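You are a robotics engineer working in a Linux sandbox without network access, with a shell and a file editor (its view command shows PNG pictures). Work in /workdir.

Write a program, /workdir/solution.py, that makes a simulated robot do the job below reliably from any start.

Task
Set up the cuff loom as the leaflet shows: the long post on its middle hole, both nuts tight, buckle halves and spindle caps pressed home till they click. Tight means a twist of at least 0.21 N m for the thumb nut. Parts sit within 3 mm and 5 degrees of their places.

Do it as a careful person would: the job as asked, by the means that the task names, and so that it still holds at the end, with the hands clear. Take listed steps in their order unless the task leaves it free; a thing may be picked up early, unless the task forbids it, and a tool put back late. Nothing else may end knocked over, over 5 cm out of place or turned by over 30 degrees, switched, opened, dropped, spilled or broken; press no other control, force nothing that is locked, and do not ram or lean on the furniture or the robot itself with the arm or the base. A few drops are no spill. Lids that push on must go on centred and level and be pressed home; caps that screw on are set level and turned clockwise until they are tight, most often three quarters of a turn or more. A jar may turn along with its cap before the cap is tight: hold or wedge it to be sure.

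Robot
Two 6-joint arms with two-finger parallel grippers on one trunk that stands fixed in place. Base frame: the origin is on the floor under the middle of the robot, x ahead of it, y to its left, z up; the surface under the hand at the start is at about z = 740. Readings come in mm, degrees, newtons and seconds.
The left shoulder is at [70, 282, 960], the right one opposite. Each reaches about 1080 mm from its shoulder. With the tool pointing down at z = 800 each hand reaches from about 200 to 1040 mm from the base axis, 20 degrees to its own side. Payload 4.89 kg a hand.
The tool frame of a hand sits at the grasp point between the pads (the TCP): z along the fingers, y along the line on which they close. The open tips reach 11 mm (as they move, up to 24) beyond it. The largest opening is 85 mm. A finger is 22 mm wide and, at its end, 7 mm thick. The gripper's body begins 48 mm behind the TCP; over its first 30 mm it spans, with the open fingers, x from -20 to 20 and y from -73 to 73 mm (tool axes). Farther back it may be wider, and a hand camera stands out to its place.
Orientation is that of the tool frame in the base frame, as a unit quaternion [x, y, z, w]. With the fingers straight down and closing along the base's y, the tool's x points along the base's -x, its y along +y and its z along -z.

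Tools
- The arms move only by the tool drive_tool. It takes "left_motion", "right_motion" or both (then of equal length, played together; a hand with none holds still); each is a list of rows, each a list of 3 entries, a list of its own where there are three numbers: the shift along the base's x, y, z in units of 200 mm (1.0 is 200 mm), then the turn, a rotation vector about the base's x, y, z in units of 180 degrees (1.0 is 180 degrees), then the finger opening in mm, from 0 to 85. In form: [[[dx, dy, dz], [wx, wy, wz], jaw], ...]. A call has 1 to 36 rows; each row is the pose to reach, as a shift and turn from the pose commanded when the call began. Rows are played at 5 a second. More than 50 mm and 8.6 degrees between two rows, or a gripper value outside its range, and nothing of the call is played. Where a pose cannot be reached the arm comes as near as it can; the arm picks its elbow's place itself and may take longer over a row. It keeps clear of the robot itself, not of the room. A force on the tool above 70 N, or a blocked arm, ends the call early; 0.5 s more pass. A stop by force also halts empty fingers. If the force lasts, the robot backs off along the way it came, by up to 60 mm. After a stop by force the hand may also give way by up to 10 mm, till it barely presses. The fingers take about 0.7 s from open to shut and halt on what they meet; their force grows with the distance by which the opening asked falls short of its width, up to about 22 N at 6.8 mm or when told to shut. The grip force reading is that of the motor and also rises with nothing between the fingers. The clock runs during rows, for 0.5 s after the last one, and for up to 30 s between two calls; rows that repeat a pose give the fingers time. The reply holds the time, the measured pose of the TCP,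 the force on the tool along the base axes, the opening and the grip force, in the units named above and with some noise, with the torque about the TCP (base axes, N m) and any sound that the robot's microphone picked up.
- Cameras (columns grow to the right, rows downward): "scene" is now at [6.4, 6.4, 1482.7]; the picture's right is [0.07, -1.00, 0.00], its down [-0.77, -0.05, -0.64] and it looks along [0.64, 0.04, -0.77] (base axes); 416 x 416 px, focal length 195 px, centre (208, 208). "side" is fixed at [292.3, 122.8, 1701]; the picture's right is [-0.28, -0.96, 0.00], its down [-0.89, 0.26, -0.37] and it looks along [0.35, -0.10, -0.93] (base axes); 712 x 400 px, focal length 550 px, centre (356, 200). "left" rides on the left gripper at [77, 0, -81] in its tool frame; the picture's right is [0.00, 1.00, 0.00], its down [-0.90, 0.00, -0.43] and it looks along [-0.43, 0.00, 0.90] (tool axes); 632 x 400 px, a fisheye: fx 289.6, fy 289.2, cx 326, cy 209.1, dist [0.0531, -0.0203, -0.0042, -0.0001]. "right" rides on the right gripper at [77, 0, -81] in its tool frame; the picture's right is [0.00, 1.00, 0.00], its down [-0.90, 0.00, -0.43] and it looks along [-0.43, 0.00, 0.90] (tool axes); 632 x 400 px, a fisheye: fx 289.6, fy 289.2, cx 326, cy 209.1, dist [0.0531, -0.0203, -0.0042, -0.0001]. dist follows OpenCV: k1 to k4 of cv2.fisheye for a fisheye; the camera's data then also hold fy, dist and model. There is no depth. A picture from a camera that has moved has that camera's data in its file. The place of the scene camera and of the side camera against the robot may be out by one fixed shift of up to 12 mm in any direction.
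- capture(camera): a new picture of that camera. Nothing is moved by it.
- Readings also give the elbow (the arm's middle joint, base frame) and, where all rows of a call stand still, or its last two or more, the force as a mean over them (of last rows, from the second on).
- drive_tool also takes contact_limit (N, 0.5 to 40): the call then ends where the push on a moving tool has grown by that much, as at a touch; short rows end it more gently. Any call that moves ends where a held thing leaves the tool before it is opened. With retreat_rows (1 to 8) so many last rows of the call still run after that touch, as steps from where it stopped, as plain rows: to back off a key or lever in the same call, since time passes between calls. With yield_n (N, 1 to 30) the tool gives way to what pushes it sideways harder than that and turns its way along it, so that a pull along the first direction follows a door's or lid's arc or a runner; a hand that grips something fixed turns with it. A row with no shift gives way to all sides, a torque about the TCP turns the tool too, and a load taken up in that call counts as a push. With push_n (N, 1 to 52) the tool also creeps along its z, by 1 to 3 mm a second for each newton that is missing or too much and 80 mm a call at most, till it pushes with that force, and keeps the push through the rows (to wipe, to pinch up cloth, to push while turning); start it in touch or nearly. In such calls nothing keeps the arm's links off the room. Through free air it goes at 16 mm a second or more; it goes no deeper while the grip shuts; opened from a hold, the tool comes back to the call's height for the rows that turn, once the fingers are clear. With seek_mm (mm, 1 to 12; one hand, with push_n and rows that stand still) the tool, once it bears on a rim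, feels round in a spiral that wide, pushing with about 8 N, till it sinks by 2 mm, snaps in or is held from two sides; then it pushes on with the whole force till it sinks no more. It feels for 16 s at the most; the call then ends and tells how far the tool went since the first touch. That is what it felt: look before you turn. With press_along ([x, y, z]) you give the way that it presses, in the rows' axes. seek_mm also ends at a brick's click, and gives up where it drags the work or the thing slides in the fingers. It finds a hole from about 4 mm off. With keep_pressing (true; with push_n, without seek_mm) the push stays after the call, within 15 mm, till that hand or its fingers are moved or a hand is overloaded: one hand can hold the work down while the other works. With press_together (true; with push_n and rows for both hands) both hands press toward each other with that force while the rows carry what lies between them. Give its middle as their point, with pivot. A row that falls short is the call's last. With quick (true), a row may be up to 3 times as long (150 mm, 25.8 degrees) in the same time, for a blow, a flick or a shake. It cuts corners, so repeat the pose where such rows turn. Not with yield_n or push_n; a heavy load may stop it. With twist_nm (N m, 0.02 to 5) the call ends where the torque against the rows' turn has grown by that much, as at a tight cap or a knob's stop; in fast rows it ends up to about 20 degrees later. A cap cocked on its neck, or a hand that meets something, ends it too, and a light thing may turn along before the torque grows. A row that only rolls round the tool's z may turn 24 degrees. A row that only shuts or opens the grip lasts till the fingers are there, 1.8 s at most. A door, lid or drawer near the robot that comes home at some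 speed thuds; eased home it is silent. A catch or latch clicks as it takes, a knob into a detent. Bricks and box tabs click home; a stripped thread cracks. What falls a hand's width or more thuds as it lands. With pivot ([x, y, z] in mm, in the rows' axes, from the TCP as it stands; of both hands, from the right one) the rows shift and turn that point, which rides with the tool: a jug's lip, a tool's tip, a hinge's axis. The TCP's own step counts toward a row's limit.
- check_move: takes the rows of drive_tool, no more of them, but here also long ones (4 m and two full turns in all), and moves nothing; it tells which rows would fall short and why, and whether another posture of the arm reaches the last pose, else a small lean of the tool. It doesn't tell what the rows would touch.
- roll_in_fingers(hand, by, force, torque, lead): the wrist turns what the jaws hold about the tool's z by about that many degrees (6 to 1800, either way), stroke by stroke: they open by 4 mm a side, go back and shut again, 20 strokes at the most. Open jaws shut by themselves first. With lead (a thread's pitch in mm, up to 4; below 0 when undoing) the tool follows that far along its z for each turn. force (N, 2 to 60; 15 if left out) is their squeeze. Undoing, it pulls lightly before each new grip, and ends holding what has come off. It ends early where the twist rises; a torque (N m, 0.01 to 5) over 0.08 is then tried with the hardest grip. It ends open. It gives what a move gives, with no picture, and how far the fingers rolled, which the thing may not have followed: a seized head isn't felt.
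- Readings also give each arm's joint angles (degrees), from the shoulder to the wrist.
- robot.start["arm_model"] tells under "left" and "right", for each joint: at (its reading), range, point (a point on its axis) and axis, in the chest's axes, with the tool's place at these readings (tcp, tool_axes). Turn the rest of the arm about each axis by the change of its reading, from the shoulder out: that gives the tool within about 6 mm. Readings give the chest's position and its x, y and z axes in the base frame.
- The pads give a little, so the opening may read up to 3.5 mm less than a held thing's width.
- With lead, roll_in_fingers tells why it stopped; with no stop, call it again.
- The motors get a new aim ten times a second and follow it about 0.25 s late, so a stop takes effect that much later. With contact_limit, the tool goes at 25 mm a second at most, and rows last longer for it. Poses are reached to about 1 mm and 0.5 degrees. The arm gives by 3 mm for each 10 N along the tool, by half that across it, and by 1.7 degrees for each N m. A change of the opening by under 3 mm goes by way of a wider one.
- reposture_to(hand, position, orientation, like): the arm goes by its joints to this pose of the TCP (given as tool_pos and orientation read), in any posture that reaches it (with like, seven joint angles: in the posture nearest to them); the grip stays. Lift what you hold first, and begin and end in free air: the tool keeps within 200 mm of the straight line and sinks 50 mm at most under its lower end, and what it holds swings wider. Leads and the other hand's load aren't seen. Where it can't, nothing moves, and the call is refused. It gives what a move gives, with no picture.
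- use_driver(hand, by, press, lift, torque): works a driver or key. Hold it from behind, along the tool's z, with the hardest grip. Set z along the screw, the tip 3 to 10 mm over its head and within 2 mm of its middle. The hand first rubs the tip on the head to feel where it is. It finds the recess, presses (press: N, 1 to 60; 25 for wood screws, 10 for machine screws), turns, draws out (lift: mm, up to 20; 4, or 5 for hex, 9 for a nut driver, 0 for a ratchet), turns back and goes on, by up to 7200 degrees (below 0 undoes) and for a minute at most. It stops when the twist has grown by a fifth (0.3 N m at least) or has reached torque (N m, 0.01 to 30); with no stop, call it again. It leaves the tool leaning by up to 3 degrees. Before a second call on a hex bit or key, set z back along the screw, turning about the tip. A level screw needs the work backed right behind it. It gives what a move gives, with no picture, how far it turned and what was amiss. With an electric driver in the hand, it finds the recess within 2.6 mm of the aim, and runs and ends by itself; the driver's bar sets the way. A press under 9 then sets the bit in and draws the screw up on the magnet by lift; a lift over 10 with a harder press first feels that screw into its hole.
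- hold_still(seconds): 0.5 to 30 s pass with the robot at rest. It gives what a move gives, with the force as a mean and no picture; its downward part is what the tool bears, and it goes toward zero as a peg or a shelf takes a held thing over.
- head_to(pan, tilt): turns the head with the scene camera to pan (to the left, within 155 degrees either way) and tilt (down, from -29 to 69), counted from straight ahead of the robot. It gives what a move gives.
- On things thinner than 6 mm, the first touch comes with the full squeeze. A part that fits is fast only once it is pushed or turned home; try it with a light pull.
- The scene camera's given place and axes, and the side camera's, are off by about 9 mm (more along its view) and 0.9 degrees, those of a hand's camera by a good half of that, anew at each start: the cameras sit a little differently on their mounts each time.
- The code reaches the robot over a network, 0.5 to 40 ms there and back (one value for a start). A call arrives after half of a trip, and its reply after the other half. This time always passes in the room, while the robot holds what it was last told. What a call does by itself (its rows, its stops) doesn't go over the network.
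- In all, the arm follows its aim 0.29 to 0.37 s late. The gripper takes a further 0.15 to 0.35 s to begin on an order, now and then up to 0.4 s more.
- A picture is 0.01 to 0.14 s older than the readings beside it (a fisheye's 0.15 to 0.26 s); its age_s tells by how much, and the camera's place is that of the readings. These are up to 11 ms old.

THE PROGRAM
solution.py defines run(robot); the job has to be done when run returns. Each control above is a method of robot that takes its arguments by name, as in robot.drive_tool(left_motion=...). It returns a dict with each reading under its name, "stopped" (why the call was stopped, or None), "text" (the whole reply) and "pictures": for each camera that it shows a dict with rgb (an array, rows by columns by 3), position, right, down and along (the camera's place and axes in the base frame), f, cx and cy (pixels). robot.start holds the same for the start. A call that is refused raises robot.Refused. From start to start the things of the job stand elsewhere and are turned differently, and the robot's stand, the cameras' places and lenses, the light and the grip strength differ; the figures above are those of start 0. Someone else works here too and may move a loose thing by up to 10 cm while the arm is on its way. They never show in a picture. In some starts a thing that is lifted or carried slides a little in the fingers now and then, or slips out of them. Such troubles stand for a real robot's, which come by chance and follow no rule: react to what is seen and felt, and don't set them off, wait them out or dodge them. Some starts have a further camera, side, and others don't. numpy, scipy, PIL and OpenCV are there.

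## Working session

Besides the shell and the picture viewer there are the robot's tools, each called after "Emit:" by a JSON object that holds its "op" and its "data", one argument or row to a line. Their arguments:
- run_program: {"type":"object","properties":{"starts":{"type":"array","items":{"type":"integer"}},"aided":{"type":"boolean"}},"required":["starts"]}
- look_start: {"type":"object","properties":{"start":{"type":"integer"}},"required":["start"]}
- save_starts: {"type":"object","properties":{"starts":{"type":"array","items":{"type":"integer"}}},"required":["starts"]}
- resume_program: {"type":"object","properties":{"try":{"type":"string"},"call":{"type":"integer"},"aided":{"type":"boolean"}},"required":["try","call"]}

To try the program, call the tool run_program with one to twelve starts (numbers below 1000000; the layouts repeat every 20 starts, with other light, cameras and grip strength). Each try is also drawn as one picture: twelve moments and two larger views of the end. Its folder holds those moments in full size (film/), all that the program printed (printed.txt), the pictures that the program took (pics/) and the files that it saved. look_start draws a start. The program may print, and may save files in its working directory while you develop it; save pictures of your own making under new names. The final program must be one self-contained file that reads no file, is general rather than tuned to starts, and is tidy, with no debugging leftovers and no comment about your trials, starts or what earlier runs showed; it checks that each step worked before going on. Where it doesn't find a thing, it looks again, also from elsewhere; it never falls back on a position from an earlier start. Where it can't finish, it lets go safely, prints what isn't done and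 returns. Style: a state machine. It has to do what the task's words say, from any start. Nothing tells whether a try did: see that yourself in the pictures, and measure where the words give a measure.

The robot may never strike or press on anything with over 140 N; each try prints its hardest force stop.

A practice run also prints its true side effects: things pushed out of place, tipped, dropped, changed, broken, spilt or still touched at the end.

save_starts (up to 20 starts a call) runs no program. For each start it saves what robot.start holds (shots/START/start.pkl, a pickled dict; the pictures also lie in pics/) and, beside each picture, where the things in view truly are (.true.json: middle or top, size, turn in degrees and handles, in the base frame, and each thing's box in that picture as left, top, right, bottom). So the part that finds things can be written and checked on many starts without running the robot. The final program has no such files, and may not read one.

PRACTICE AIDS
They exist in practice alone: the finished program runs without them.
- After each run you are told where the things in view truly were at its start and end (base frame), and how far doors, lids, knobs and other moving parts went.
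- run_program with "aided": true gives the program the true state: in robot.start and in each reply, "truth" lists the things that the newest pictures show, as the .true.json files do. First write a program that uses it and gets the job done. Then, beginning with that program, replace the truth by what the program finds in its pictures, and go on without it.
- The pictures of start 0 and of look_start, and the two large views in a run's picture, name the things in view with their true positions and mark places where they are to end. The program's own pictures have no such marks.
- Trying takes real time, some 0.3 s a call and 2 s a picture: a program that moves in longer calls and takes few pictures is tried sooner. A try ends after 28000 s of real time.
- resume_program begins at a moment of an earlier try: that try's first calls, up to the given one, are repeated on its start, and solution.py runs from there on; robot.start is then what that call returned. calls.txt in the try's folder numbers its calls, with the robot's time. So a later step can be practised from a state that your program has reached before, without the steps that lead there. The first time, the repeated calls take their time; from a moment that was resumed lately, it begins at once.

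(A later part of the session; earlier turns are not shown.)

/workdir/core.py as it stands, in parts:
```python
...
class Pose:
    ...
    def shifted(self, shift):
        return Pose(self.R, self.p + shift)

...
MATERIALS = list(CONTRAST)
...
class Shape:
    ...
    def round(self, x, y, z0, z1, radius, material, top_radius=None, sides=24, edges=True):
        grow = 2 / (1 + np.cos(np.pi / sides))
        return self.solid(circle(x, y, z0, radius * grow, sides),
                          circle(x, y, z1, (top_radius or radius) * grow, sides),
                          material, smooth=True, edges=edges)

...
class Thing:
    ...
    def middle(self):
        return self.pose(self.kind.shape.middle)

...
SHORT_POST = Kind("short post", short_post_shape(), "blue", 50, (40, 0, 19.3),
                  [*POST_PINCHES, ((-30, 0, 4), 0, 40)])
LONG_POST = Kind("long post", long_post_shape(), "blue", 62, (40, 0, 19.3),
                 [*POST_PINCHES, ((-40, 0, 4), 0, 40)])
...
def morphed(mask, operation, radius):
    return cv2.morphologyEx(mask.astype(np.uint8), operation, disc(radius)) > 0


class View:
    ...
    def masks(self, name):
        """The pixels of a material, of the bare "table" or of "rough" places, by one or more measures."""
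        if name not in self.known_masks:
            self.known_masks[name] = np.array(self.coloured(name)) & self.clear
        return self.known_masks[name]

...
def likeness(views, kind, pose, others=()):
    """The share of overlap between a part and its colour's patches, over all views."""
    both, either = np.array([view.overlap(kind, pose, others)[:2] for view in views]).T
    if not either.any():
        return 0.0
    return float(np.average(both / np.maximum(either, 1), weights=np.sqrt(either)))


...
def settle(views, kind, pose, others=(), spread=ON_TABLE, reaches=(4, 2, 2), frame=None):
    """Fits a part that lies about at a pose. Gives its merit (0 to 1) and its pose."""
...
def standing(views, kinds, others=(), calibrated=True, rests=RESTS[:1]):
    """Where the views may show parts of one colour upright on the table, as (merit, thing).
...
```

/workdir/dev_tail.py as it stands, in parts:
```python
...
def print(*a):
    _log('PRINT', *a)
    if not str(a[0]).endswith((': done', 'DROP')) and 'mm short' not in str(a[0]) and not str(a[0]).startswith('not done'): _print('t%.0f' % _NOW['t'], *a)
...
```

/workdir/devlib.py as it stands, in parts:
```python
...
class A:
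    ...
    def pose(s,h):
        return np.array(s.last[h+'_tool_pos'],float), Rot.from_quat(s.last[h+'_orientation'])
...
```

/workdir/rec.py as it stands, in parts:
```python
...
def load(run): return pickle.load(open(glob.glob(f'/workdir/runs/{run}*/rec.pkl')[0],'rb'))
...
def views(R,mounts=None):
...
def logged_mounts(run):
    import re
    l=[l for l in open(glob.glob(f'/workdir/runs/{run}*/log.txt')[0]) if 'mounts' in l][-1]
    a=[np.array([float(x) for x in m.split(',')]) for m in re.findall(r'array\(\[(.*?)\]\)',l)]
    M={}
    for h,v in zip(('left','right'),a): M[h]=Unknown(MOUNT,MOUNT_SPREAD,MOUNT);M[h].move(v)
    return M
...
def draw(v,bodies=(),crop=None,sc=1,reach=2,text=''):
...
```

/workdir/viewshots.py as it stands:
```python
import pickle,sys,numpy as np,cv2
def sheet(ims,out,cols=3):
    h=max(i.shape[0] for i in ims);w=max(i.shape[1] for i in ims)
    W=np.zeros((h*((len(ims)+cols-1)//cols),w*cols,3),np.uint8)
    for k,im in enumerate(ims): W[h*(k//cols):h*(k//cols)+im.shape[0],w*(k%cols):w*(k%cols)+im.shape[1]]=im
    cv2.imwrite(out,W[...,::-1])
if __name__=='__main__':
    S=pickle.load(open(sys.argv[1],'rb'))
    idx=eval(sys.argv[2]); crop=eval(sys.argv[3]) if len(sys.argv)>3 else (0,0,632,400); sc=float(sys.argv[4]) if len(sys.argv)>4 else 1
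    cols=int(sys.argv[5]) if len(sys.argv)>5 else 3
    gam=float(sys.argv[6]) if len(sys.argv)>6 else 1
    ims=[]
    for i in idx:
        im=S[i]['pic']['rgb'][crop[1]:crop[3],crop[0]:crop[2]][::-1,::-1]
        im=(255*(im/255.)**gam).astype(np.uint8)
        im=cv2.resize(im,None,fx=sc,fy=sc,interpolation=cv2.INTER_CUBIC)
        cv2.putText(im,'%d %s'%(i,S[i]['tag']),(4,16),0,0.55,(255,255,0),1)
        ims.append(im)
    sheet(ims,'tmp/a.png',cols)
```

```bash
cd /workdir; cat > t60.py <<'E'
from rec import *
run='028_start108'
R=load(run);M=logged_mounts(run);V,_=views(R,M)
ims=[]
for k in (23,24,25,26,27,28):
    v=V[k];im=v.rgb.copy();m=v.masks('blue')[0]
    e=m&~morphed(m,cv2.MORPH_ERODE,1);im[e]=(255,255,0)
    ims.append(np.ascontiguousarray(im[::-1,::-1]))
cv2.imwrite('tmp/a.png',np.vstack([np.hstack(ims[i:i+2]) for i in (0,2,4)])[...,::-1])
E
python3 t60.py
```

```text
(no output)
```

View /workdir/tmp/a.png

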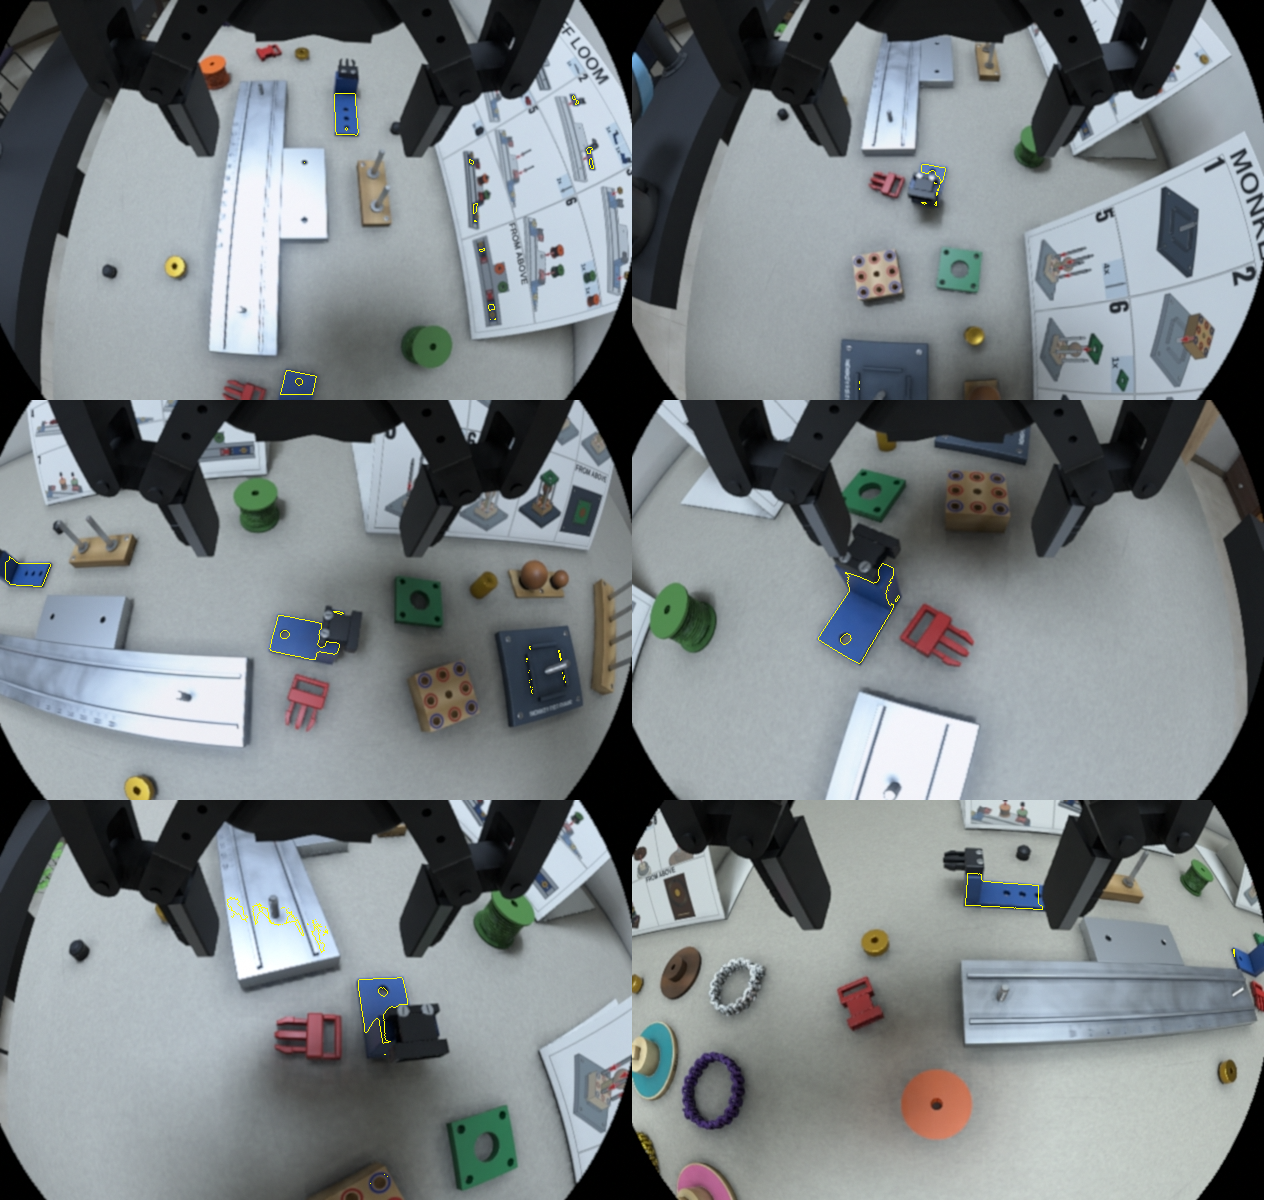

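```bash
cd /workdir; cat > t61.py <<'E'
from rec import *
run='028_start108'
R=load(run);M=logged_mounts(run);V,_=views(R,M)
vs=[V[k] for k in (23,24,25,26,27)]
f=standing(vs,[SHORT_POST,LONG_POST])
print([(t.kind.name,round(m,2),t.middle) for m,t in f])
def pix(v,kind,pose):
    shape=kind.shape;image=np.zeros(v.rgb.shape[:2],np.uint8);mat=MATERIALS.index(kind.material)
    sh=[1 if s[2]==mat else 2 for s in shape.solids]
    v.draw(image,np.zeros(2),shape,pose,range(len(sh)),sh)
    m=morphed(image==1,cv2.MORPH_ERODE,1)&v.clear
    return m
for m,t in f[:2]:
  for v in vs:
    mm=pix(v,t.kind,t.pose)
    if mm.sum()<30: continue
    hsv=cv2.cvtColor(v.colour,cv2.COLOR_RGB2HSV)
    miss=mm&~v.masks('blue')[0]
    print(t.kind.name,mm.sum(),miss.sum(),'H',np.percentile(hsv[miss][:,0],[5,50,95]) if miss.any() else '','S',np.percentile(hsv[miss][:,1],[5,50,95]) if miss.any() else '','V',np.percentile(hsv[miss][:,2],[5,50,95]) if miss.any() else '', 'hit',np.median(hsv[mm&~miss],0), 'scale',v.colour[200,300]/v.rgb[200,300])
E
python3 t61.py; ls runs | grep -c . ; ls runs/*/rec.pkl | wc -l; cat t28.py
```

```text
[('long post', 0.84, array([667.79, 121.61, 770.55])), ('short post', 0.52, array([ 587.82, -323.27,  770.55]))]
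long post 966 26 H [218.06 220.41 222.79] S [0.26 0.36 0.39] V [ 69.04 125.97 145.25] hit [219.07   0.66 144.35] scale [0.97 0.92 0.9 ]
long post 1076 79 H [216.68 221.27 223.62] S [0.14 0.32 0.38] V [ 63.02 109.48 167.77] hit [219.05   0.68 144.  ] scale [1.06 1.01 0.99]
short post 930 230 H [ 86.18 219.75 240.68] S [0.01 0.04 0.38] V [ 67.25  93.16 107.59] hit [220.69   0.59 105.8 ] scale [0.97 0.92 0.9 ]
short post 427 321 H [210.58 221.46 239.34] S [0.01 0.19 0.38] V [ 45.87 143.24 169.46] hit [220.3    0.44 169.46] scale [1.02 0.96 0.94]
short post 2053 529 H [197.68 222.69 237.09] S [0.01 0.12 0.37] V [ 73.97 153.86 164.71] hit [220.56   0.57 152.88] scale [1.06 1.01 0.99]
short post 4419 952 H [193.71 222.52 247.7 ] S [0.01 0.06 0.38] V [ 69.09 139.13 158.05] hit [220.17   0.64 140.07] scale [1.01 0.96 0.95]
short post 2423 1031 H [199.47 225.79 263.83] S [0.01 0.22 0.75] V [ 24.64  79.4  167.02] hit [220.82   0.57 139.64] scale [0.98 0.93 0.91]
113
31
from epi import *
for run in sys.argv[1:]:
    t0=time.time()
    try: w,V,R=offline(run,False)
    except Fault as e: print(run,e);continue
    b=w.bench;tr={}
    for k in (1,2,3,4,5,6,7,8,9,10):
        for t in V[k].truth or []: tr[(t['name'],tuple(np.round(t['centre'],-1)))]=t
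    out=[]
    for t in b.loose:
        c=[x for x in tr.values() if x['name']==TN.get(t.kind.name,t.kind.name)]
        out.append('%s %.1f'%(t.kind.name.split()[-1][:4],min([distance(x['centre'][:2],t.middle[:2]) for x in c] or [99])))
    print(run,'%.0fs'%(time.time()-t0),len(b.loose),' '.join(out),flush=True)
```

```bash
cd /workdir; cat >> t61.py <<'E'
print('true pose')
t=f[1][1];p=t.pose.shifted(np.array([586.2,-331.2,t.middle[2]])-t.middle)
m,p=settle(vs,SHORT_POST,p);print(m,p.p,p.yaw)
for v in vs:
    mm=pix(v,SHORT_POST,p)
    hsv=cv2.cvtColor(v.colour,cv2.COLOR_RGB2HSV)
    miss=mm&~v.masks('blue')[0]
    print(mm.sum(),miss.sum(),'H',np.percentile(hsv[miss][:,0],[5,25,50,75,95]),'S',np.percentile(hsv[miss][:,1],[5,25,50,75,95]),'V',np.percentile(hsv[miss][:,2],[5,25,50,75,95]), 'like %.2f'%likeness([v],SHORT_POST,p))
ims=[draw(v,[(SHORT_POST.shape,p)],crop=(p(SHORT_POST.shape.middle),70),sc=3) for v in vs[1:]]
ims2=[draw(v,[],crop=(p(SHORT_POST.shape.middle),70),sc=3) for v in vs[1:]]
cv2.imwrite('tmp/a.png',np.vstack([np.hstack(ims),np.hstack(ims2)])[...,::-1])
E
python3 t61.py | sed -n '/true pose/,$p'; ls runs/*/rec.pkl | sed 's/runs.//;s/.rec.pkl//' | tr '\n' ' '; df -h . | tail -1
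```

```text
true pose
0.7184562761588204 [ 582.56 -347.27  740.  ] -101.76941537367719
740 44 H [219.95 221.17 221.83 222.87 225.67] S [0.11 0.2  0.33 0.37 0.4 ] V [ 63.79  67.25  74.87  99.3  106.56] like 0.86
438 203 H [216.4  220.29 221.21 222.02 224.47] S [0.16 0.27 0.32 0.36 0.39] V [ 33.8   60.39 117.96 149.33 169.36] like 0.40
2132 299 H [220.53 222.01 226.57 229.99 233.88] S [0.12 0.27 0.3  0.34 0.39] V [ 87.68  95.67 102.58 112.44 146.96] like 0.80
4455 605 H [219.57 222.4  225.13 229.67 233.03] S [0.08 0.25 0.35 0.38 0.39] V [ 67.2   74.77  80.45  97.48 146.51] like 0.83
2624 921 H [218.65 221.23 223.66 229.93 239.53] S [0.19 0.23 0.31 0.36 0.78] V [ 23.73  46.55  57.5   68.45 154.24] like 0.60
017_start40 017_start41 017_start42 017_start43 018_start44 018_start45 020_start54 020_start57 020_start58 022_start68 022_start69 022_start70 022_start71 022_start72 022_start73 022_start74 022_start75 022_start76 022_start77 023_start76 023_start78 023_start80 024_start83 024_start85 024_start89 025_start93 028_start100 028_start108 028_start110 028_start113 028_start115 /dev/vda        252G  3.6G   78G   5% /
```

View /workdir/tmp/a.png

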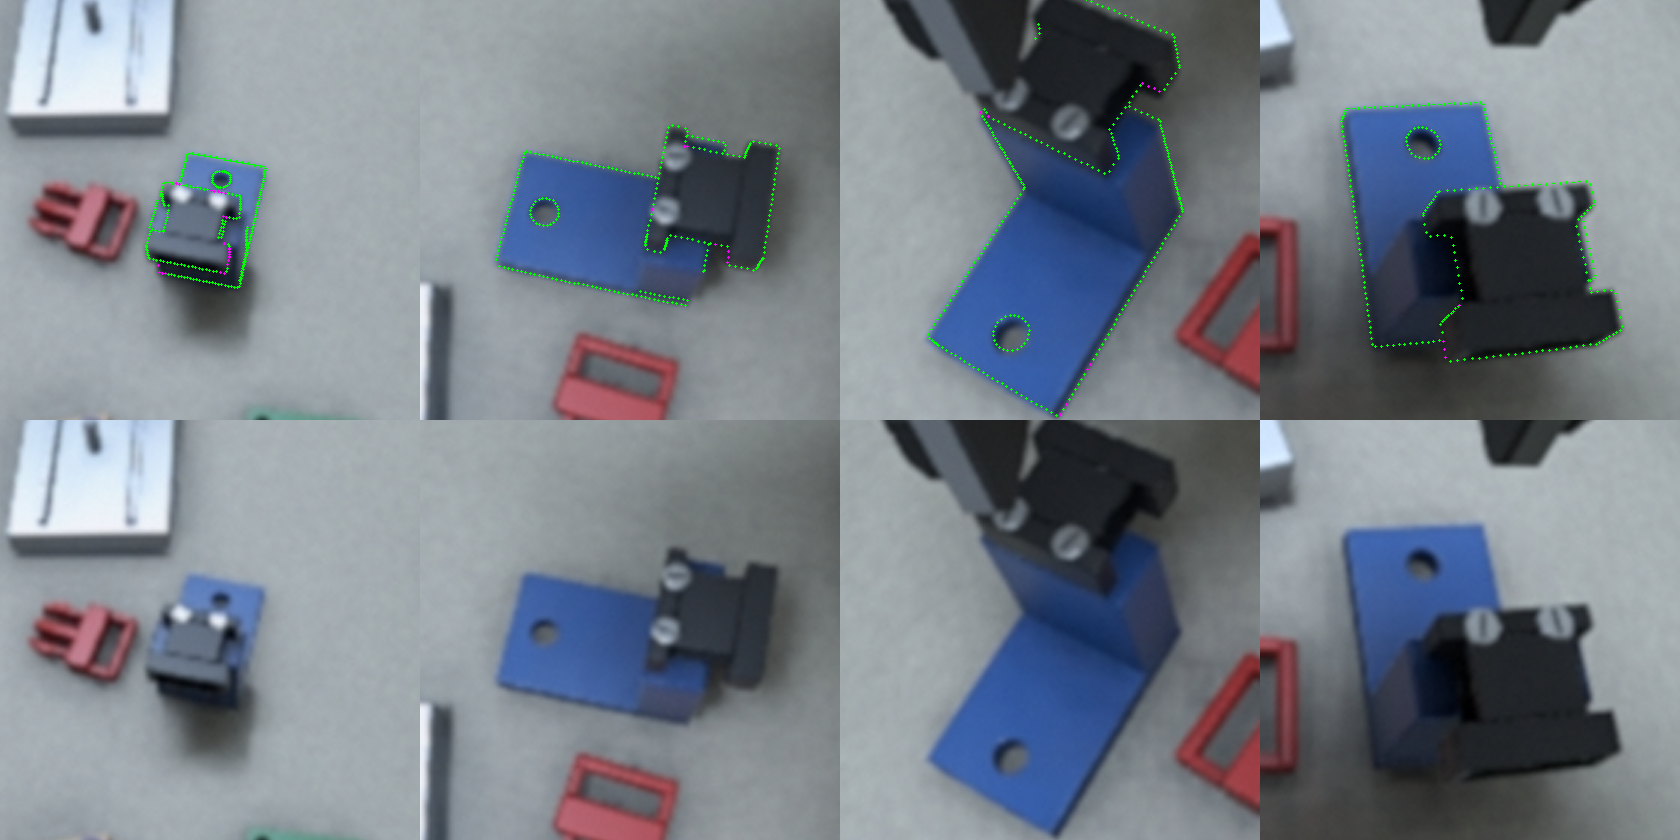

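```bash
cd /workdir; awk '/PRINT spindle of the orange bobbin: the part slipped/{f=1} f' runs/028_start108/log.txt | grep -v "bed share\|land\|settle candidates\|capture" | cut -c1-215 | sed 's/  */ /g' | head -120
```

```text
PRINT spindle of the orange bobbin: the part slipped out of the fingers
STATE recover spindle of the orange bobbin t1367
 #464 r hold_still t1368 [597.4 -4.4 917.1] yaw 179.9 tilt 0.5 F [ 0. 0.1 -0.2] Tz -0.04 w 0.0 j6 26.6 {'seconds': 0.5}
 #465 r t1369 [597.4 -4.4 917.1] yaw 179.9 tilt 0.5 F [ 1. 0.4 -0.3] Tz -0.02 w 12.0 j6 26.6 
 #466 r t1370 [597.4 -4.4 917.1] yaw 179.9 tilt 0.5 F [ 0.3 -0.5 -0.2] Tz -0.01 w 12.0 j6 26.6 
STATE search spindle of the orange bobbin t1370
 #467 r t1374 [602.6 -13.5 925. ] yaw 120.3 tilt 0.3 F [-0.3 0.2 0. ] Tz -0.01 w 85.1 j6 85.1 
 #469 r t1377 [617.5 -4.7 924.8] yaw -179.8 tilt 0.4 F [-0.1 0.1 -0.4] Tz -0.01 w 85.1 j6 25.3 
 #471 r t1381 [602.3 3.8 924.6] yaw -120.0 tilt 0.3 F [0.3 0.1 0.4] Tz 0.02 w 85.1 j6 -33.2 
 candidates spindle 0.82 [565. -31. 765.] t90; spindle 0.35 [595. -32. 771.] t80; spindle 0.30 [587. 108. 761.] t92; spindle 0.29 [560. 115. 794.] t2; truth-est [0.11 0.35 2.48] tilt 90
STATE choose spindle of the orange bobbin t1381
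STATE locate spindle of the orange bobbin t1381
 taking cost 48.2 right [563.32 -32.7 786.06] yaw -139.3 tilt 160.1 w 8 24 pen 18.0
 #473 r t1397 [563.4 -33. 864. ] yaw -138.9 tilt 0.1 F [0.7 0.5 0.6] Tz -0.02 w 40.4 j6 -15.8 
 settle locate spindle merit 0.83 [593.35 -6.36 764.48] yaw -139.1 tilt 89.9 moved [0.1 0.46 0. ] truth-est [ 0.01 -0.11 2.48] tilt 90
 settle locate spindle merit 0.80 [593.22 -6.46 765.68] yaw 40.4 tilt 91.8 moved [-0.01 0.37 -0. ] truth-est [ 0.13 -0.01 2.48] tilt 90
STATE pick spindle of the orange bobbin t1397
 taking cost 48.2 right [563.43 -32.24 786.06] yaw -139.1 tilt 160.1 w 8 24 pen 18.0
 #475 r t1402 [563.2 -32.7 865. ] yaw -139.1 tilt 19.9 F [-0.2 -0.4 -0.3] Tz 0.0 w 24.3 j6 -16.9 
 #476 r t1408 [563.5 -32.1 786. ] yaw -139.1 tilt 19.9 F [ 0.1 -0.1 0. ] Tz 0.0 w 24.3 j6 -16.9 {'contact_limit': 4.0}
 #477 r t1409 [563.4 -32.2 786. ] yaw -139.1 tilt 19.9 F [0.3 0.1 0.6] Tz -0.02 w 8.2 j6 -16.9 
 #478 r t1411 [563.5 -32.5 871. ] yaw -139.1 tilt 19.9 F [-0.4 0.7 -0.7] Tz 0.0 w 8.2 j6 -16.9 
STATE carry spindle of the orange bobbin t1411
STATE set_down spindle of the orange bobbin t1411
 #479 r t1419 [319.8 7.1 883.9] yaw -20.4 tilt 59.9 F [ 0.1 -0.1 -0.6] Tz 0.02 w 8.2 j6 -94.9 
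 #480 r t1420 [320. 7.2 884. ] yaw -20.4 tilt 59.9 F [-0.7 0. -0.5] Tz 0.01 w 8.2 j6 -95.0 
 settle measure_held spindle merit 0.66 [333.33 2.47 841.12] yaw -20.1 tilt 10.1 moved [-0.05 0.06 -0.15] truth-est [-2.47 0.87 -1.04] tilt 10
 held merit 0.66 change [-0.17 -0.04 0.01] [-0. 0. -0.03] truth-est [-2.47 0.87 -1.04] tilt 10
 #482 r t1427 [320.5 7.6 784.8] yaw -20.5 tilt 60.1 F [0. 0.3 0.9] Tz 0.01 w 8.2 j6 -95.1 {'contact_limit': 3} | stopped in row 30 (right hand): the force on the tool changed by as much as was asked; the comman
 #483 r t1429 [320.6 7.6 784.8] yaw -19.9 tilt 60.1 F [0.8 0.4 0.1] Tz -0.01 w 29.6 j6 -95.1 
 #484 r t1431 [319.8 7.3 890.2] yaw -19.9 tilt 60.1 F [ 0.6 0.3 -0.1] Tz -0.02 w 29.6 j6 -94.9 
STATE search spindle of the orange bobbin t1431
 #485 r t1433 [436. 6.6 950.4] yaw -29.2 tilt 59.9 F [ 0.9 0.7 -0.1] Tz -0.02 w 85.0 j6 -97.7 | stops so far: 1 | stopped in row 7 (right hand): the arm was blocked (arm near the robot's body); the commanded 
PRINT spindle of the orange bobbin: the right hand was stopped: stopped in row 7 (right hand): the arm was blocked (arm near the robot's body); the commanded pose is now the measured one
STATE recover spindle of the orange bobbin t1433
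 #486 r hold_still t1434 [434. 6.6 950.5] yaw -29.1 tilt 59.9 F [0.1 0.3 1. ] Tz 0.01 w 85.0 j6 -97.6 {'seconds': 0.5} | stops so far: 1
 #487 r t1434 [434.1 6.5 950.5] yaw -29.1 tilt 59.9 F [ 0.4 -0.5 -0.7] Tz -0.01 w 85.0 j6 -97.6 | stops so far: 1
 #488 r t1436 [434.1 6.5 950.5] yaw -29.1 tilt 59.9 F [-0.2 0.7 -0.8] Tz 0.02 w 85.0 j6 -97.6 | stops so far: 1
STATE search spindle of the orange bobbin t1436
 #489 r t1444 [499.8 -1.6 975.6] yaw 122.2 tilt 1.7 F [0. 0. 0.5] Tz -0.01 w 85.0 j6 88.0 | stops so far: 1
 #490 r t1446 [437.7 -2. 925.2] yaw 120.1 tilt 0.3 F [-0.2 0.7 -0.9] Tz 0.01 w 85.0 j6 94.0 | stops so far: 1
 #492 r t1449 [454.8 6.2 925.1] yaw 179.9 tilt 0.3 F [ 0.5 -0.4 0.3] Tz 0.05 w 85.0 j6 33.9 | stops so far: 1
 #494 r t1453 [439.1 15.1 925.1] yaw -119.9 tilt 0.2 F [0.3 0.4 0.4] Tz 0.01 w 85.0 j6 -24.6 | stops so far: 1
 candidates spindle 0.79 [373. -12. 744.] t94; spindle 0.24 [695. -77. 784.] t6; spindle 0.22 [556. -55. 779.] t59; spindle 0.21 [495. -76. 798.] t5; truth-est [ 0.24 -0.14 2.65] tilt 95
STATE choose spindle of the orange bobbin t1453
STATE locate spindle of the orange bobbin t1453
 taking cost 53.7 right [370.99 -11.22 765.91] yaw -19.9 tilt 179.0 w 8 24 pen 30.9
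 #496 r t1473 [371.1 -11.4 865.8] yaw -20.0 tilt 0.3 F [-0.5 -0.2 -0.3] Tz -0.01 w 40.4 j6 -122.4 | stops so far: 1
 settle locate spindle merit 0.66 [337.33 0.89 746.94] yaw 160.6 tilt 94.0 moved [-0.14 0.36 0. ] truth-est [ 0.38 -0.5 2.65] tilt 95
 settle locate spindle merit 0.66 [337.28 0.91 746.87] yaw 161.2 tilt 94.0 moved [-0.19 0.37 -0.09] truth-est [ 0.42 -0.51 2.74] tilt 95
STATE pick spindle of the orange bobbin t1473
 taking cost 53.7 right [370.85 -10.88 765.91] yaw -19.4 tilt 179.0 w 8 24 pen 30.9
 #498 r t1481 [371.1 -10.2 865.8] yaw -19.5 tilt 1.2 F [ 0.1 0.2 -0.4] Tz 0.0 w 23.6 j6 -122.3 | stops so far: 1
 #499 r t1487 [370.8 -10.5 766.1] yaw -19.5 tilt 1.2 F [ 0.8 0.4 -0.1] Tz -0.01 w 23.6 j6 -122.3 {'contact_limit': 4.0} | stops so far: 1
 #500 r t1488 [370.8 -10.5 766. ] yaw -19.5 tilt 1.2 F [-0.1 -0.2 -1.6] Tz 0.02 w 7.6 j6 -122.3 | stops so far: 1
 #501 r t1490 [370.9 -9.8 869. ] yaw -19.5 tilt 1.1 F [ 0.5 0.1 -1.5] Tz 0.02 w 7.6 j6 -122.2 | stops so far: 1
STATE carry spindle of the orange bobbin t1490
STATE set_down spindle of the orange bobbin t1490
 #502 r t1496 [320.9 5.9 882.8] yaw -20.3 tilt 59.8 F [-0.2 0.5 -0.9] Tz 0.01 w 7.6 j6 -95.2 | stops so far: 1
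 settle measure_held spindle merit 0.72 [319.1 6.58 843.02] yaw -20.1 tilt 35.3 moved [ 0.16 -0.06 0.33] truth-est [-2.43 0.9 1.37] tilt 36
 held merit 0.72 change [ 0.37 0. -0.02] [ 0. 0. -0.02] truth-est [-2.43 0.9 1.37] tilt 36
 #504 r t1503 [321.8 6.6 779.5] yaw -19.9 tilt 59.9 F [ 0. -0.7 1. ] Tz 0.0 w 7.6 j6 -96.3 {'contact_limit': 3} | stops so far: 1 | stopped in row 33 (right hand): the force on the tool changed by as much as w
 #505 r t1506 [321.8 6.6 779.4] yaw -19.9 tilt 59.9 F [-0.6 0.4 -0.3] Tz 0.0 w 29.7 j6 -96.3 | stops so far: 1
 #506 r t1508 [322. 6.8 889.5] yaw -19.9 tilt 59.9 F [-0.2 -0.2 0.4] Tz 0.02 w 29.7 j6 -96.3 | stops so far: 1
STATE search spindle of the orange bobbin t1508
 #507 r t1510 [376.7 6.5 949.7] yaw -24.9 tilt 59.8 F [ 0.8 0. -1. ] Tz -0.06 w 85.3 j6 -97.3 | stops so far: 2 | stopped in row 6 (right hand): the arm was blocked (arm near the robot's body); the commanded 
PRINT spindle of the orange bobbin: the right hand was stopped: stopped in row 6 (right hand): the arm was blocked (arm near the robot's body); the commanded pose is now the measured one
STATE recover spindle of the orange bobbin t1510
 #508 r hold_still t1510 [374.8 6.4 949.6] yaw -24.9 tilt 59.8 F [-0.3 0.7 0.3] Tz 0.0 w 85.3 j6 -97.2 {'seconds': 0.5} | stops so far: 2
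 #509 r t1511 [374.8 6.4 949.6] yaw -24.9 tilt 59.8 F [ 0.4 0.1 -0.3] Tz 0.02 w 85.3 j6 -97.2 | stops so far: 2
 #510 r t1512 [374.8 6.4 949.6] yaw -24.9 tilt 59.8 F [ 0.9 -0.1 -0.7] Tz 0.01 w 85.3 j6 -97.2 | stops so far: 2
STATE search spindle of the orange bobbin t1512
 #511 r t1514 [429.1 6.4 975. ] yaw -28.9 tilt 59.8 F [-1. 0.7 0. ] Tz 0.0 w 85.1 j6 -98.8 | right hand out of reach, approached as far as the arm can: row 3 (row 3: the arm would meet the robot's body; shor
PRINT spindle of the orange bobbin: the right hand can't reach that far
STATE recover spindle of the orange bobbin t1514
 #512 r hold_still t1515 [428.9 6.4 974.7] yaw -28.7 tilt 60.0 F [-0.6 0.3 -0.8] Tz 0.01 w 85.1 j6 -99.0 {'seconds': 0.5} | stops so far: 2
 #513 r t1516 [428.9 6.4 974.8] yaw -28.9 tilt 59.9 F [ 0.4 -0.2 0.5] Tz 0.03 w 85.1 j6 -99.0 | stops so far: 2
 #514 r t1517 [428.9 6.4 974.8] yaw -28.9 tilt 59.9 F [ 0.7 -0.1 0.1] Tz 0.01 w 85.1 j6 -99.0 | stops so far: 2
STATE search spindle of the orange bobbin t1517
 #515 r t1518 [433. 6.1 999.8] yaw -29.0 tilt 59.8 F [-0.1 -1. -0.1] Tz -0.03 w 85.3 j6 -98.7 | right hand out of reach, approached as far as the arm can: row 2 (row 2: the arm would meet the robot's body; sh
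PRINT spindle of the orange bobbin: the right hand can't reach that far
STATE recover spindle of the orange bobbin t1518
 #516 r hold_still t1519 [433. 6. 999.8] yaw -29.2 tilt 59.9 F [0. 0.1 0.1] Tz 0.01 w 85.3 j6 -98.7 {'seconds': 0.5} | stops so far: 2
 #517 r t1520 [433. 6. 999.8] yaw -29.2 tilt 59.9 F [ 0.1 -0.4 0.2] Tz 0.01 w 85.3 j6 -98.7 | stops so far: 2
 #518 r t1521 [433. 6. 999.8] yaw -29.2 tilt 59.9 F [ 0. -0.6 -0.7] Tz 0.01 w 85.3 j6 -98.7 | stops so far: 2
STATE search spindle of the orange bobbin t1521
 #519 r t1522 [ 439.1 5.8 1024.2] yaw -29.7 tilt 60.0 F [-0.3 0. -0.7] Tz 0.01 w 85.3 j6 -98.8 | right hand out of reach, approached as far as the arm can: row 2 (row 2: the arm would meet the robot's body; 
PRINT spindle of the orange bobbin: the right hand can't reach that far
STATE recover spindle of the orange bobbin t1522
 #520 r hold_still t1523 [ 439. 5.8 1024.2] yaw -29.9 tilt 60.0 F [-0.6 0.3 0.3] Tz 0.0 w 85.3 j6 -98.8 {'seconds': 0.5} | stops so far: 2
 #521 r t1524 [ 439. 5.8 1024.2] yaw -29.9 tilt 60.0 F [ 0. 0.5 -1.3] Tz 0.01 w 85.3 j6 -98.8 | stops so far: 2
 #522 r t1525 [ 439. 5.8 1024.2] yaw -29.9 tilt 60.0 F [ 0.5 -0.4 -0.1] Tz 0.01 w 85.3 j6 -98.8 | stops so far: 2
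STATE search spindle of the orange bobbin t1525
 #523 r t1526 [ 453.4 6.1 1049.2] yaw -30.4 tilt 59.9 F [-0.2 0.3 -0.9] Tz 0.0 w 85.3 j6 -99.4 | right hand out of reach, approached as far as the arm can: row 2 (row 2: the arm would meet the robot's body; s
PRINT spindle of the orange bobbin: the right hand can't reach that far
STATE recover spindle of the orange bobbin t1526
 #524 r hold_still t1527 [ 453.2 5.9 1049.2] yaw -30.4 tilt 59.9 F [-0.1 0.6 0.4] Tz 0.02 w 85.3 j6 -99.3 {'seconds': 0.5} | stops so far: 2
 #525 r t1528 [ 453.2 5.9 1049.2] yaw -30.4 tilt 59.9 F [0.2 1.1 0.3] Tz 0.02 w 85.3 j6 -99.3 | stops so far: 2
 #526 r t1529 [ 453.2 5.9 1049.2] yaw -30.4 tilt 59.9 F [-0.1 -0.3 0.8] Tz 0.02 w 85.3 j6 -99.3 | stops so far: 2
STATE search spindle of the orange bobbin t1529
 #527 r t1530 [ 474.8 5.6 1073.7] yaw -31.7 tilt 59.9 F [-0.3 0. -0.6] Tz -0.02 w 84.6 j6 -100.5 | right hand out of reach, approached as far as the arm can: row 3 (row 3: the arm would meet the robot's body
PRINT spindle of the orange bobbin: the right hand can't reach that far
STATE recover spindle of the orange bobbin t1530
 #528 r hold_still t1532 [ 474.7 5.7 1073.6] yaw -31.6 tilt 60.0 F [ 0.4 0.4 -0.8] Tz -0.04 w 84.6 j6 -100.5 {'seconds': 0.5} | stops so far: 2
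 #529 r t1532 [ 474.7 5.7 1073.6] yaw -31.6 tilt 60.0 F [ 0.1 -0.3 1.1] Tz 0.03 w 84.6 j6 -100.5 | stops so far: 2
 #530 r t1534 [ 474.7 5.7 1073.6] yaw -31.6 tilt 60.0 F [ 0. -0.3 -0.1] Tz 0.01 w 84.6 j6 -100.5 | stops so far: 2
STATE search spindle of the orange bobbin t1534
 #531 r t1541 [ 500.1 -2.6 1099.1] yaw 118.5 tilt 0.3 F [-0.4 -0.3 0.1] Tz 0.01 w 85.5 j6 92.3 | stops so far: 2
 #532 r t1544 [479.9 -3.1 925.1] yaw 119.9 tilt 0.2 F [-0.6 -1.1 0.7] Tz 0.01 w 84.9 j6 91.8 | stops so far: 2
 #534 r t1547 [495. 6.4 924.9] yaw 179.9 tilt 0.3 F [-0.1 -0.6 -0.2] Tz 0.03 w 85.3 j6 31.9 | stops so far: 2
 #536 r t1551 [480.9 14.8 925.3] yaw -120.0 tilt 0.2 F [ 0.3 0.3 -0.4] Tz -0.05 w 85.3 j6 -26.9 | stops so far: 2
 candidates spindle 0.73 [348. -3. 745.] t96; spindle 0.45 [521. 25. 824.] t89; spindle 0.33 [505. 55. 848.] t6; spindle 0.23 [571. -71. 777.] t64; truth-est [0.73 0.46 2.43] tilt 95
STATE search spindle of the orange bobbin t1551
 #538 r t1564 [353.6 -11.5 925.4] yaw 120.2 tilt 0.3 F [-0.9 -0.3 -0.2] Tz 0.0 w 85.3 j6 98.8 | stops so far: 2
 #540 r t1568 [369.2 -3.7 925.2] yaw -179.9 tilt 0.3 F [-0.9 -0.3 -1.3] Tz 0.0 w 85.3 j6 38.4 | stops so far: 2
 #542 r t1571 [354. 5.2 924.4] yaw -120.0 tilt 0.0 F [-0.3 0.2 0.5] Tz 0.01 w 85.3 j6 -19.6 | stops so far: 2
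 candidates spindle 0.34 [597. -96. 781.] t5; spindle 0.24 [364. -15. 745.] t89; spindle 0.24 [596. -7. 783.] t5; spindle 0.22 [227. 29. 757.] t112; truth-est [101.4 72.09 0.15] tilt 0
STATE search spindle of the orange bobbin t1571
 #544 r t1582 [ 428.7 -540.1 999.5] yaw 180.0 tilt 0.2 F [-0.5 0.4 0.5] Tz 0.01 w 84.7 j6 -38.4 | stops so far: 2
 #545 l t1588 [ 599.9 149.9 1031.2] yaw 89.9 tilt 0.2 F [-0.1 -0.8 -0.5] Tz 0.0 w 84.9 j6 -76.3 | stops so far: 2
```

```bash
cd /workdir; cat src/h_work.py
```

```text
# ----------------------------------------------------------------------------- planning

class Planner:
    """Chooses how to take a part, how to bring it to its place, and where to set it down."""

    def __init__(self, bench):
        self.bench, self.failed = bench, []

    def home(self, job):
        """Where a job's part is to go."""
        return (job.base.thing if job.base else self.bench.bed).pose @ job.place

    def cost(self, arm, tool, hold, relief, swing=0.0):
        """How bad a tool pose is: for the arm, for things nearby, and for tall things far out."""
        strain = arm.strain(tool, swing)
        if np.isinf(strain):
            return strain
        hand = tool(hand_points(hold.width, hold.opening))
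        outward = (1 + tool.R[0, 0] + 10 * max(0.0, -tool.R[0, 2])) * np.interp(tool.p[0], (550, 750), (0.2, 2))
        failed = sum(distance(tool.p, other.p) < 10 and distance(tool.R, other.R) < 0.6 for other in self.failed)
        return strain + relief.cost(hand) + min(self.bench.clutter.cost(hand), 16) / 2 + outward + 15 * failed

    def placing(self, job, arm, hold, in_hand, part):
        """The best tool pose that brings a part held so to its place, as (cost, pose)."""
        relief = Relief(self.bench.bodies(part, job.base and job.base.thing))
        turns, swing = (job.kind.turns[::18], SWING) if job.kind is NUT else (job.kind.turns, 0.0)
        tools = [self.home(job) @ spin @ in_hand.inv() for spin in turns]
        return cheapest((self.cost(arm, tool, hold, relief, swing), tool) for tool in tools)

    def taking(self, job, part, arms):
        """The best way to take a part, as (cost, arm, tool pose, hold)."""
        kind, relief, plans = part.kind, Relief(self.bench.bodies(part)), []
        for arm, hold in product(arms, kind.holds):
            onward = min(self.placing(job, arm, hold, hold.grasp.inv(), part)[0], DETOUR) + hold.penalty
            for spin in kind.turns:
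                tool = part.pose @ spin @ hold.grasp
                plans.append((self.cost(arm, tool, hold, relief) + onward, arm, tool, hold))
        best = cheapest(plans)
        if best[0] > DETOUR + 10:
            own = Relief([part.body])
            for hold in kind.odd_holds(part.pose):
                if DETOUR + hold.penalty > best[0]:
                    break
                tool = part.pose @ hold.grasp
                onward = DETOUR + hold.penalty + own.cost(tool(hand_points(hold.width, hold.opening, False)))
                for arm in arms if onward < best[0] else ():
                    best = cheapest((best, (self.cost(arm, tool, hold, relief) + onward, arm, tool, hold)))
        return best

    def setting_down(self, job, arm, hold, in_hand, part):
        """The tool pose that stands a held part most upright on a free spot that both arms reach."""
        relief, corners = Relief(self.bench.bodies(part)), part.kind.shape.corners
        hand, leans = hand_points(hold.width, hold.opening), []
        for lean in range(-45, 61, 3):
            tool = pointing_down((0, 0, 0), 0) @ Pose(turn([0, lean, 0]))
            bottom = (tool @ in_hand)(corners)[:, 2].min()
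            fall = max(0.0, bottom - tool(hand)[:, 2].min() + 1)
            leans.append((part.kind.plainest(tool @ in_hand).tilt + abs(lean) / 10 + fall + fall ** 2 / 4,
                          tool.at_height(TABLE - bottom + fall)))
        tool = cheapest(leans)[1]
        tool = tool.shifted(-(tool @ in_hand)(part.kind.shape.middle) * (1, 1, 0))
        taken = np.maximum(relief.heights[..., 0], self.bench.clutter.heights[..., 0]) > TABLE
        room = cv2.distanceTransform((~taken).astype(np.uint8), cv2.DIST_L2, 3) * Relief.CELL - part.kind.shape.radius
        spots = np.array(list(product(range(340, 720, 20), range(-300, 301, 20), (0,))), float)
        x, y = relief.cells(spots).T
        costs = 400 / np.clip(room[y, x], 0.1, 70) + (spots[:, 1] / 120) ** 2
        options = []
        for i, yaw in product(np.argsort(costs)[:25], range(0, 360, 20)):
            pose = Pose.flat(*spots[i], yaw) @ tool
            astray = 0.0 if part.kind.is_round else abs(wrap((pose @ in_hand).yaw - self.home(job).yaw)) / 90
            options.append((costs[i] + astray + self.cost(arm, pose, hold, relief), pose))
        return cheapest(options)[1]
```

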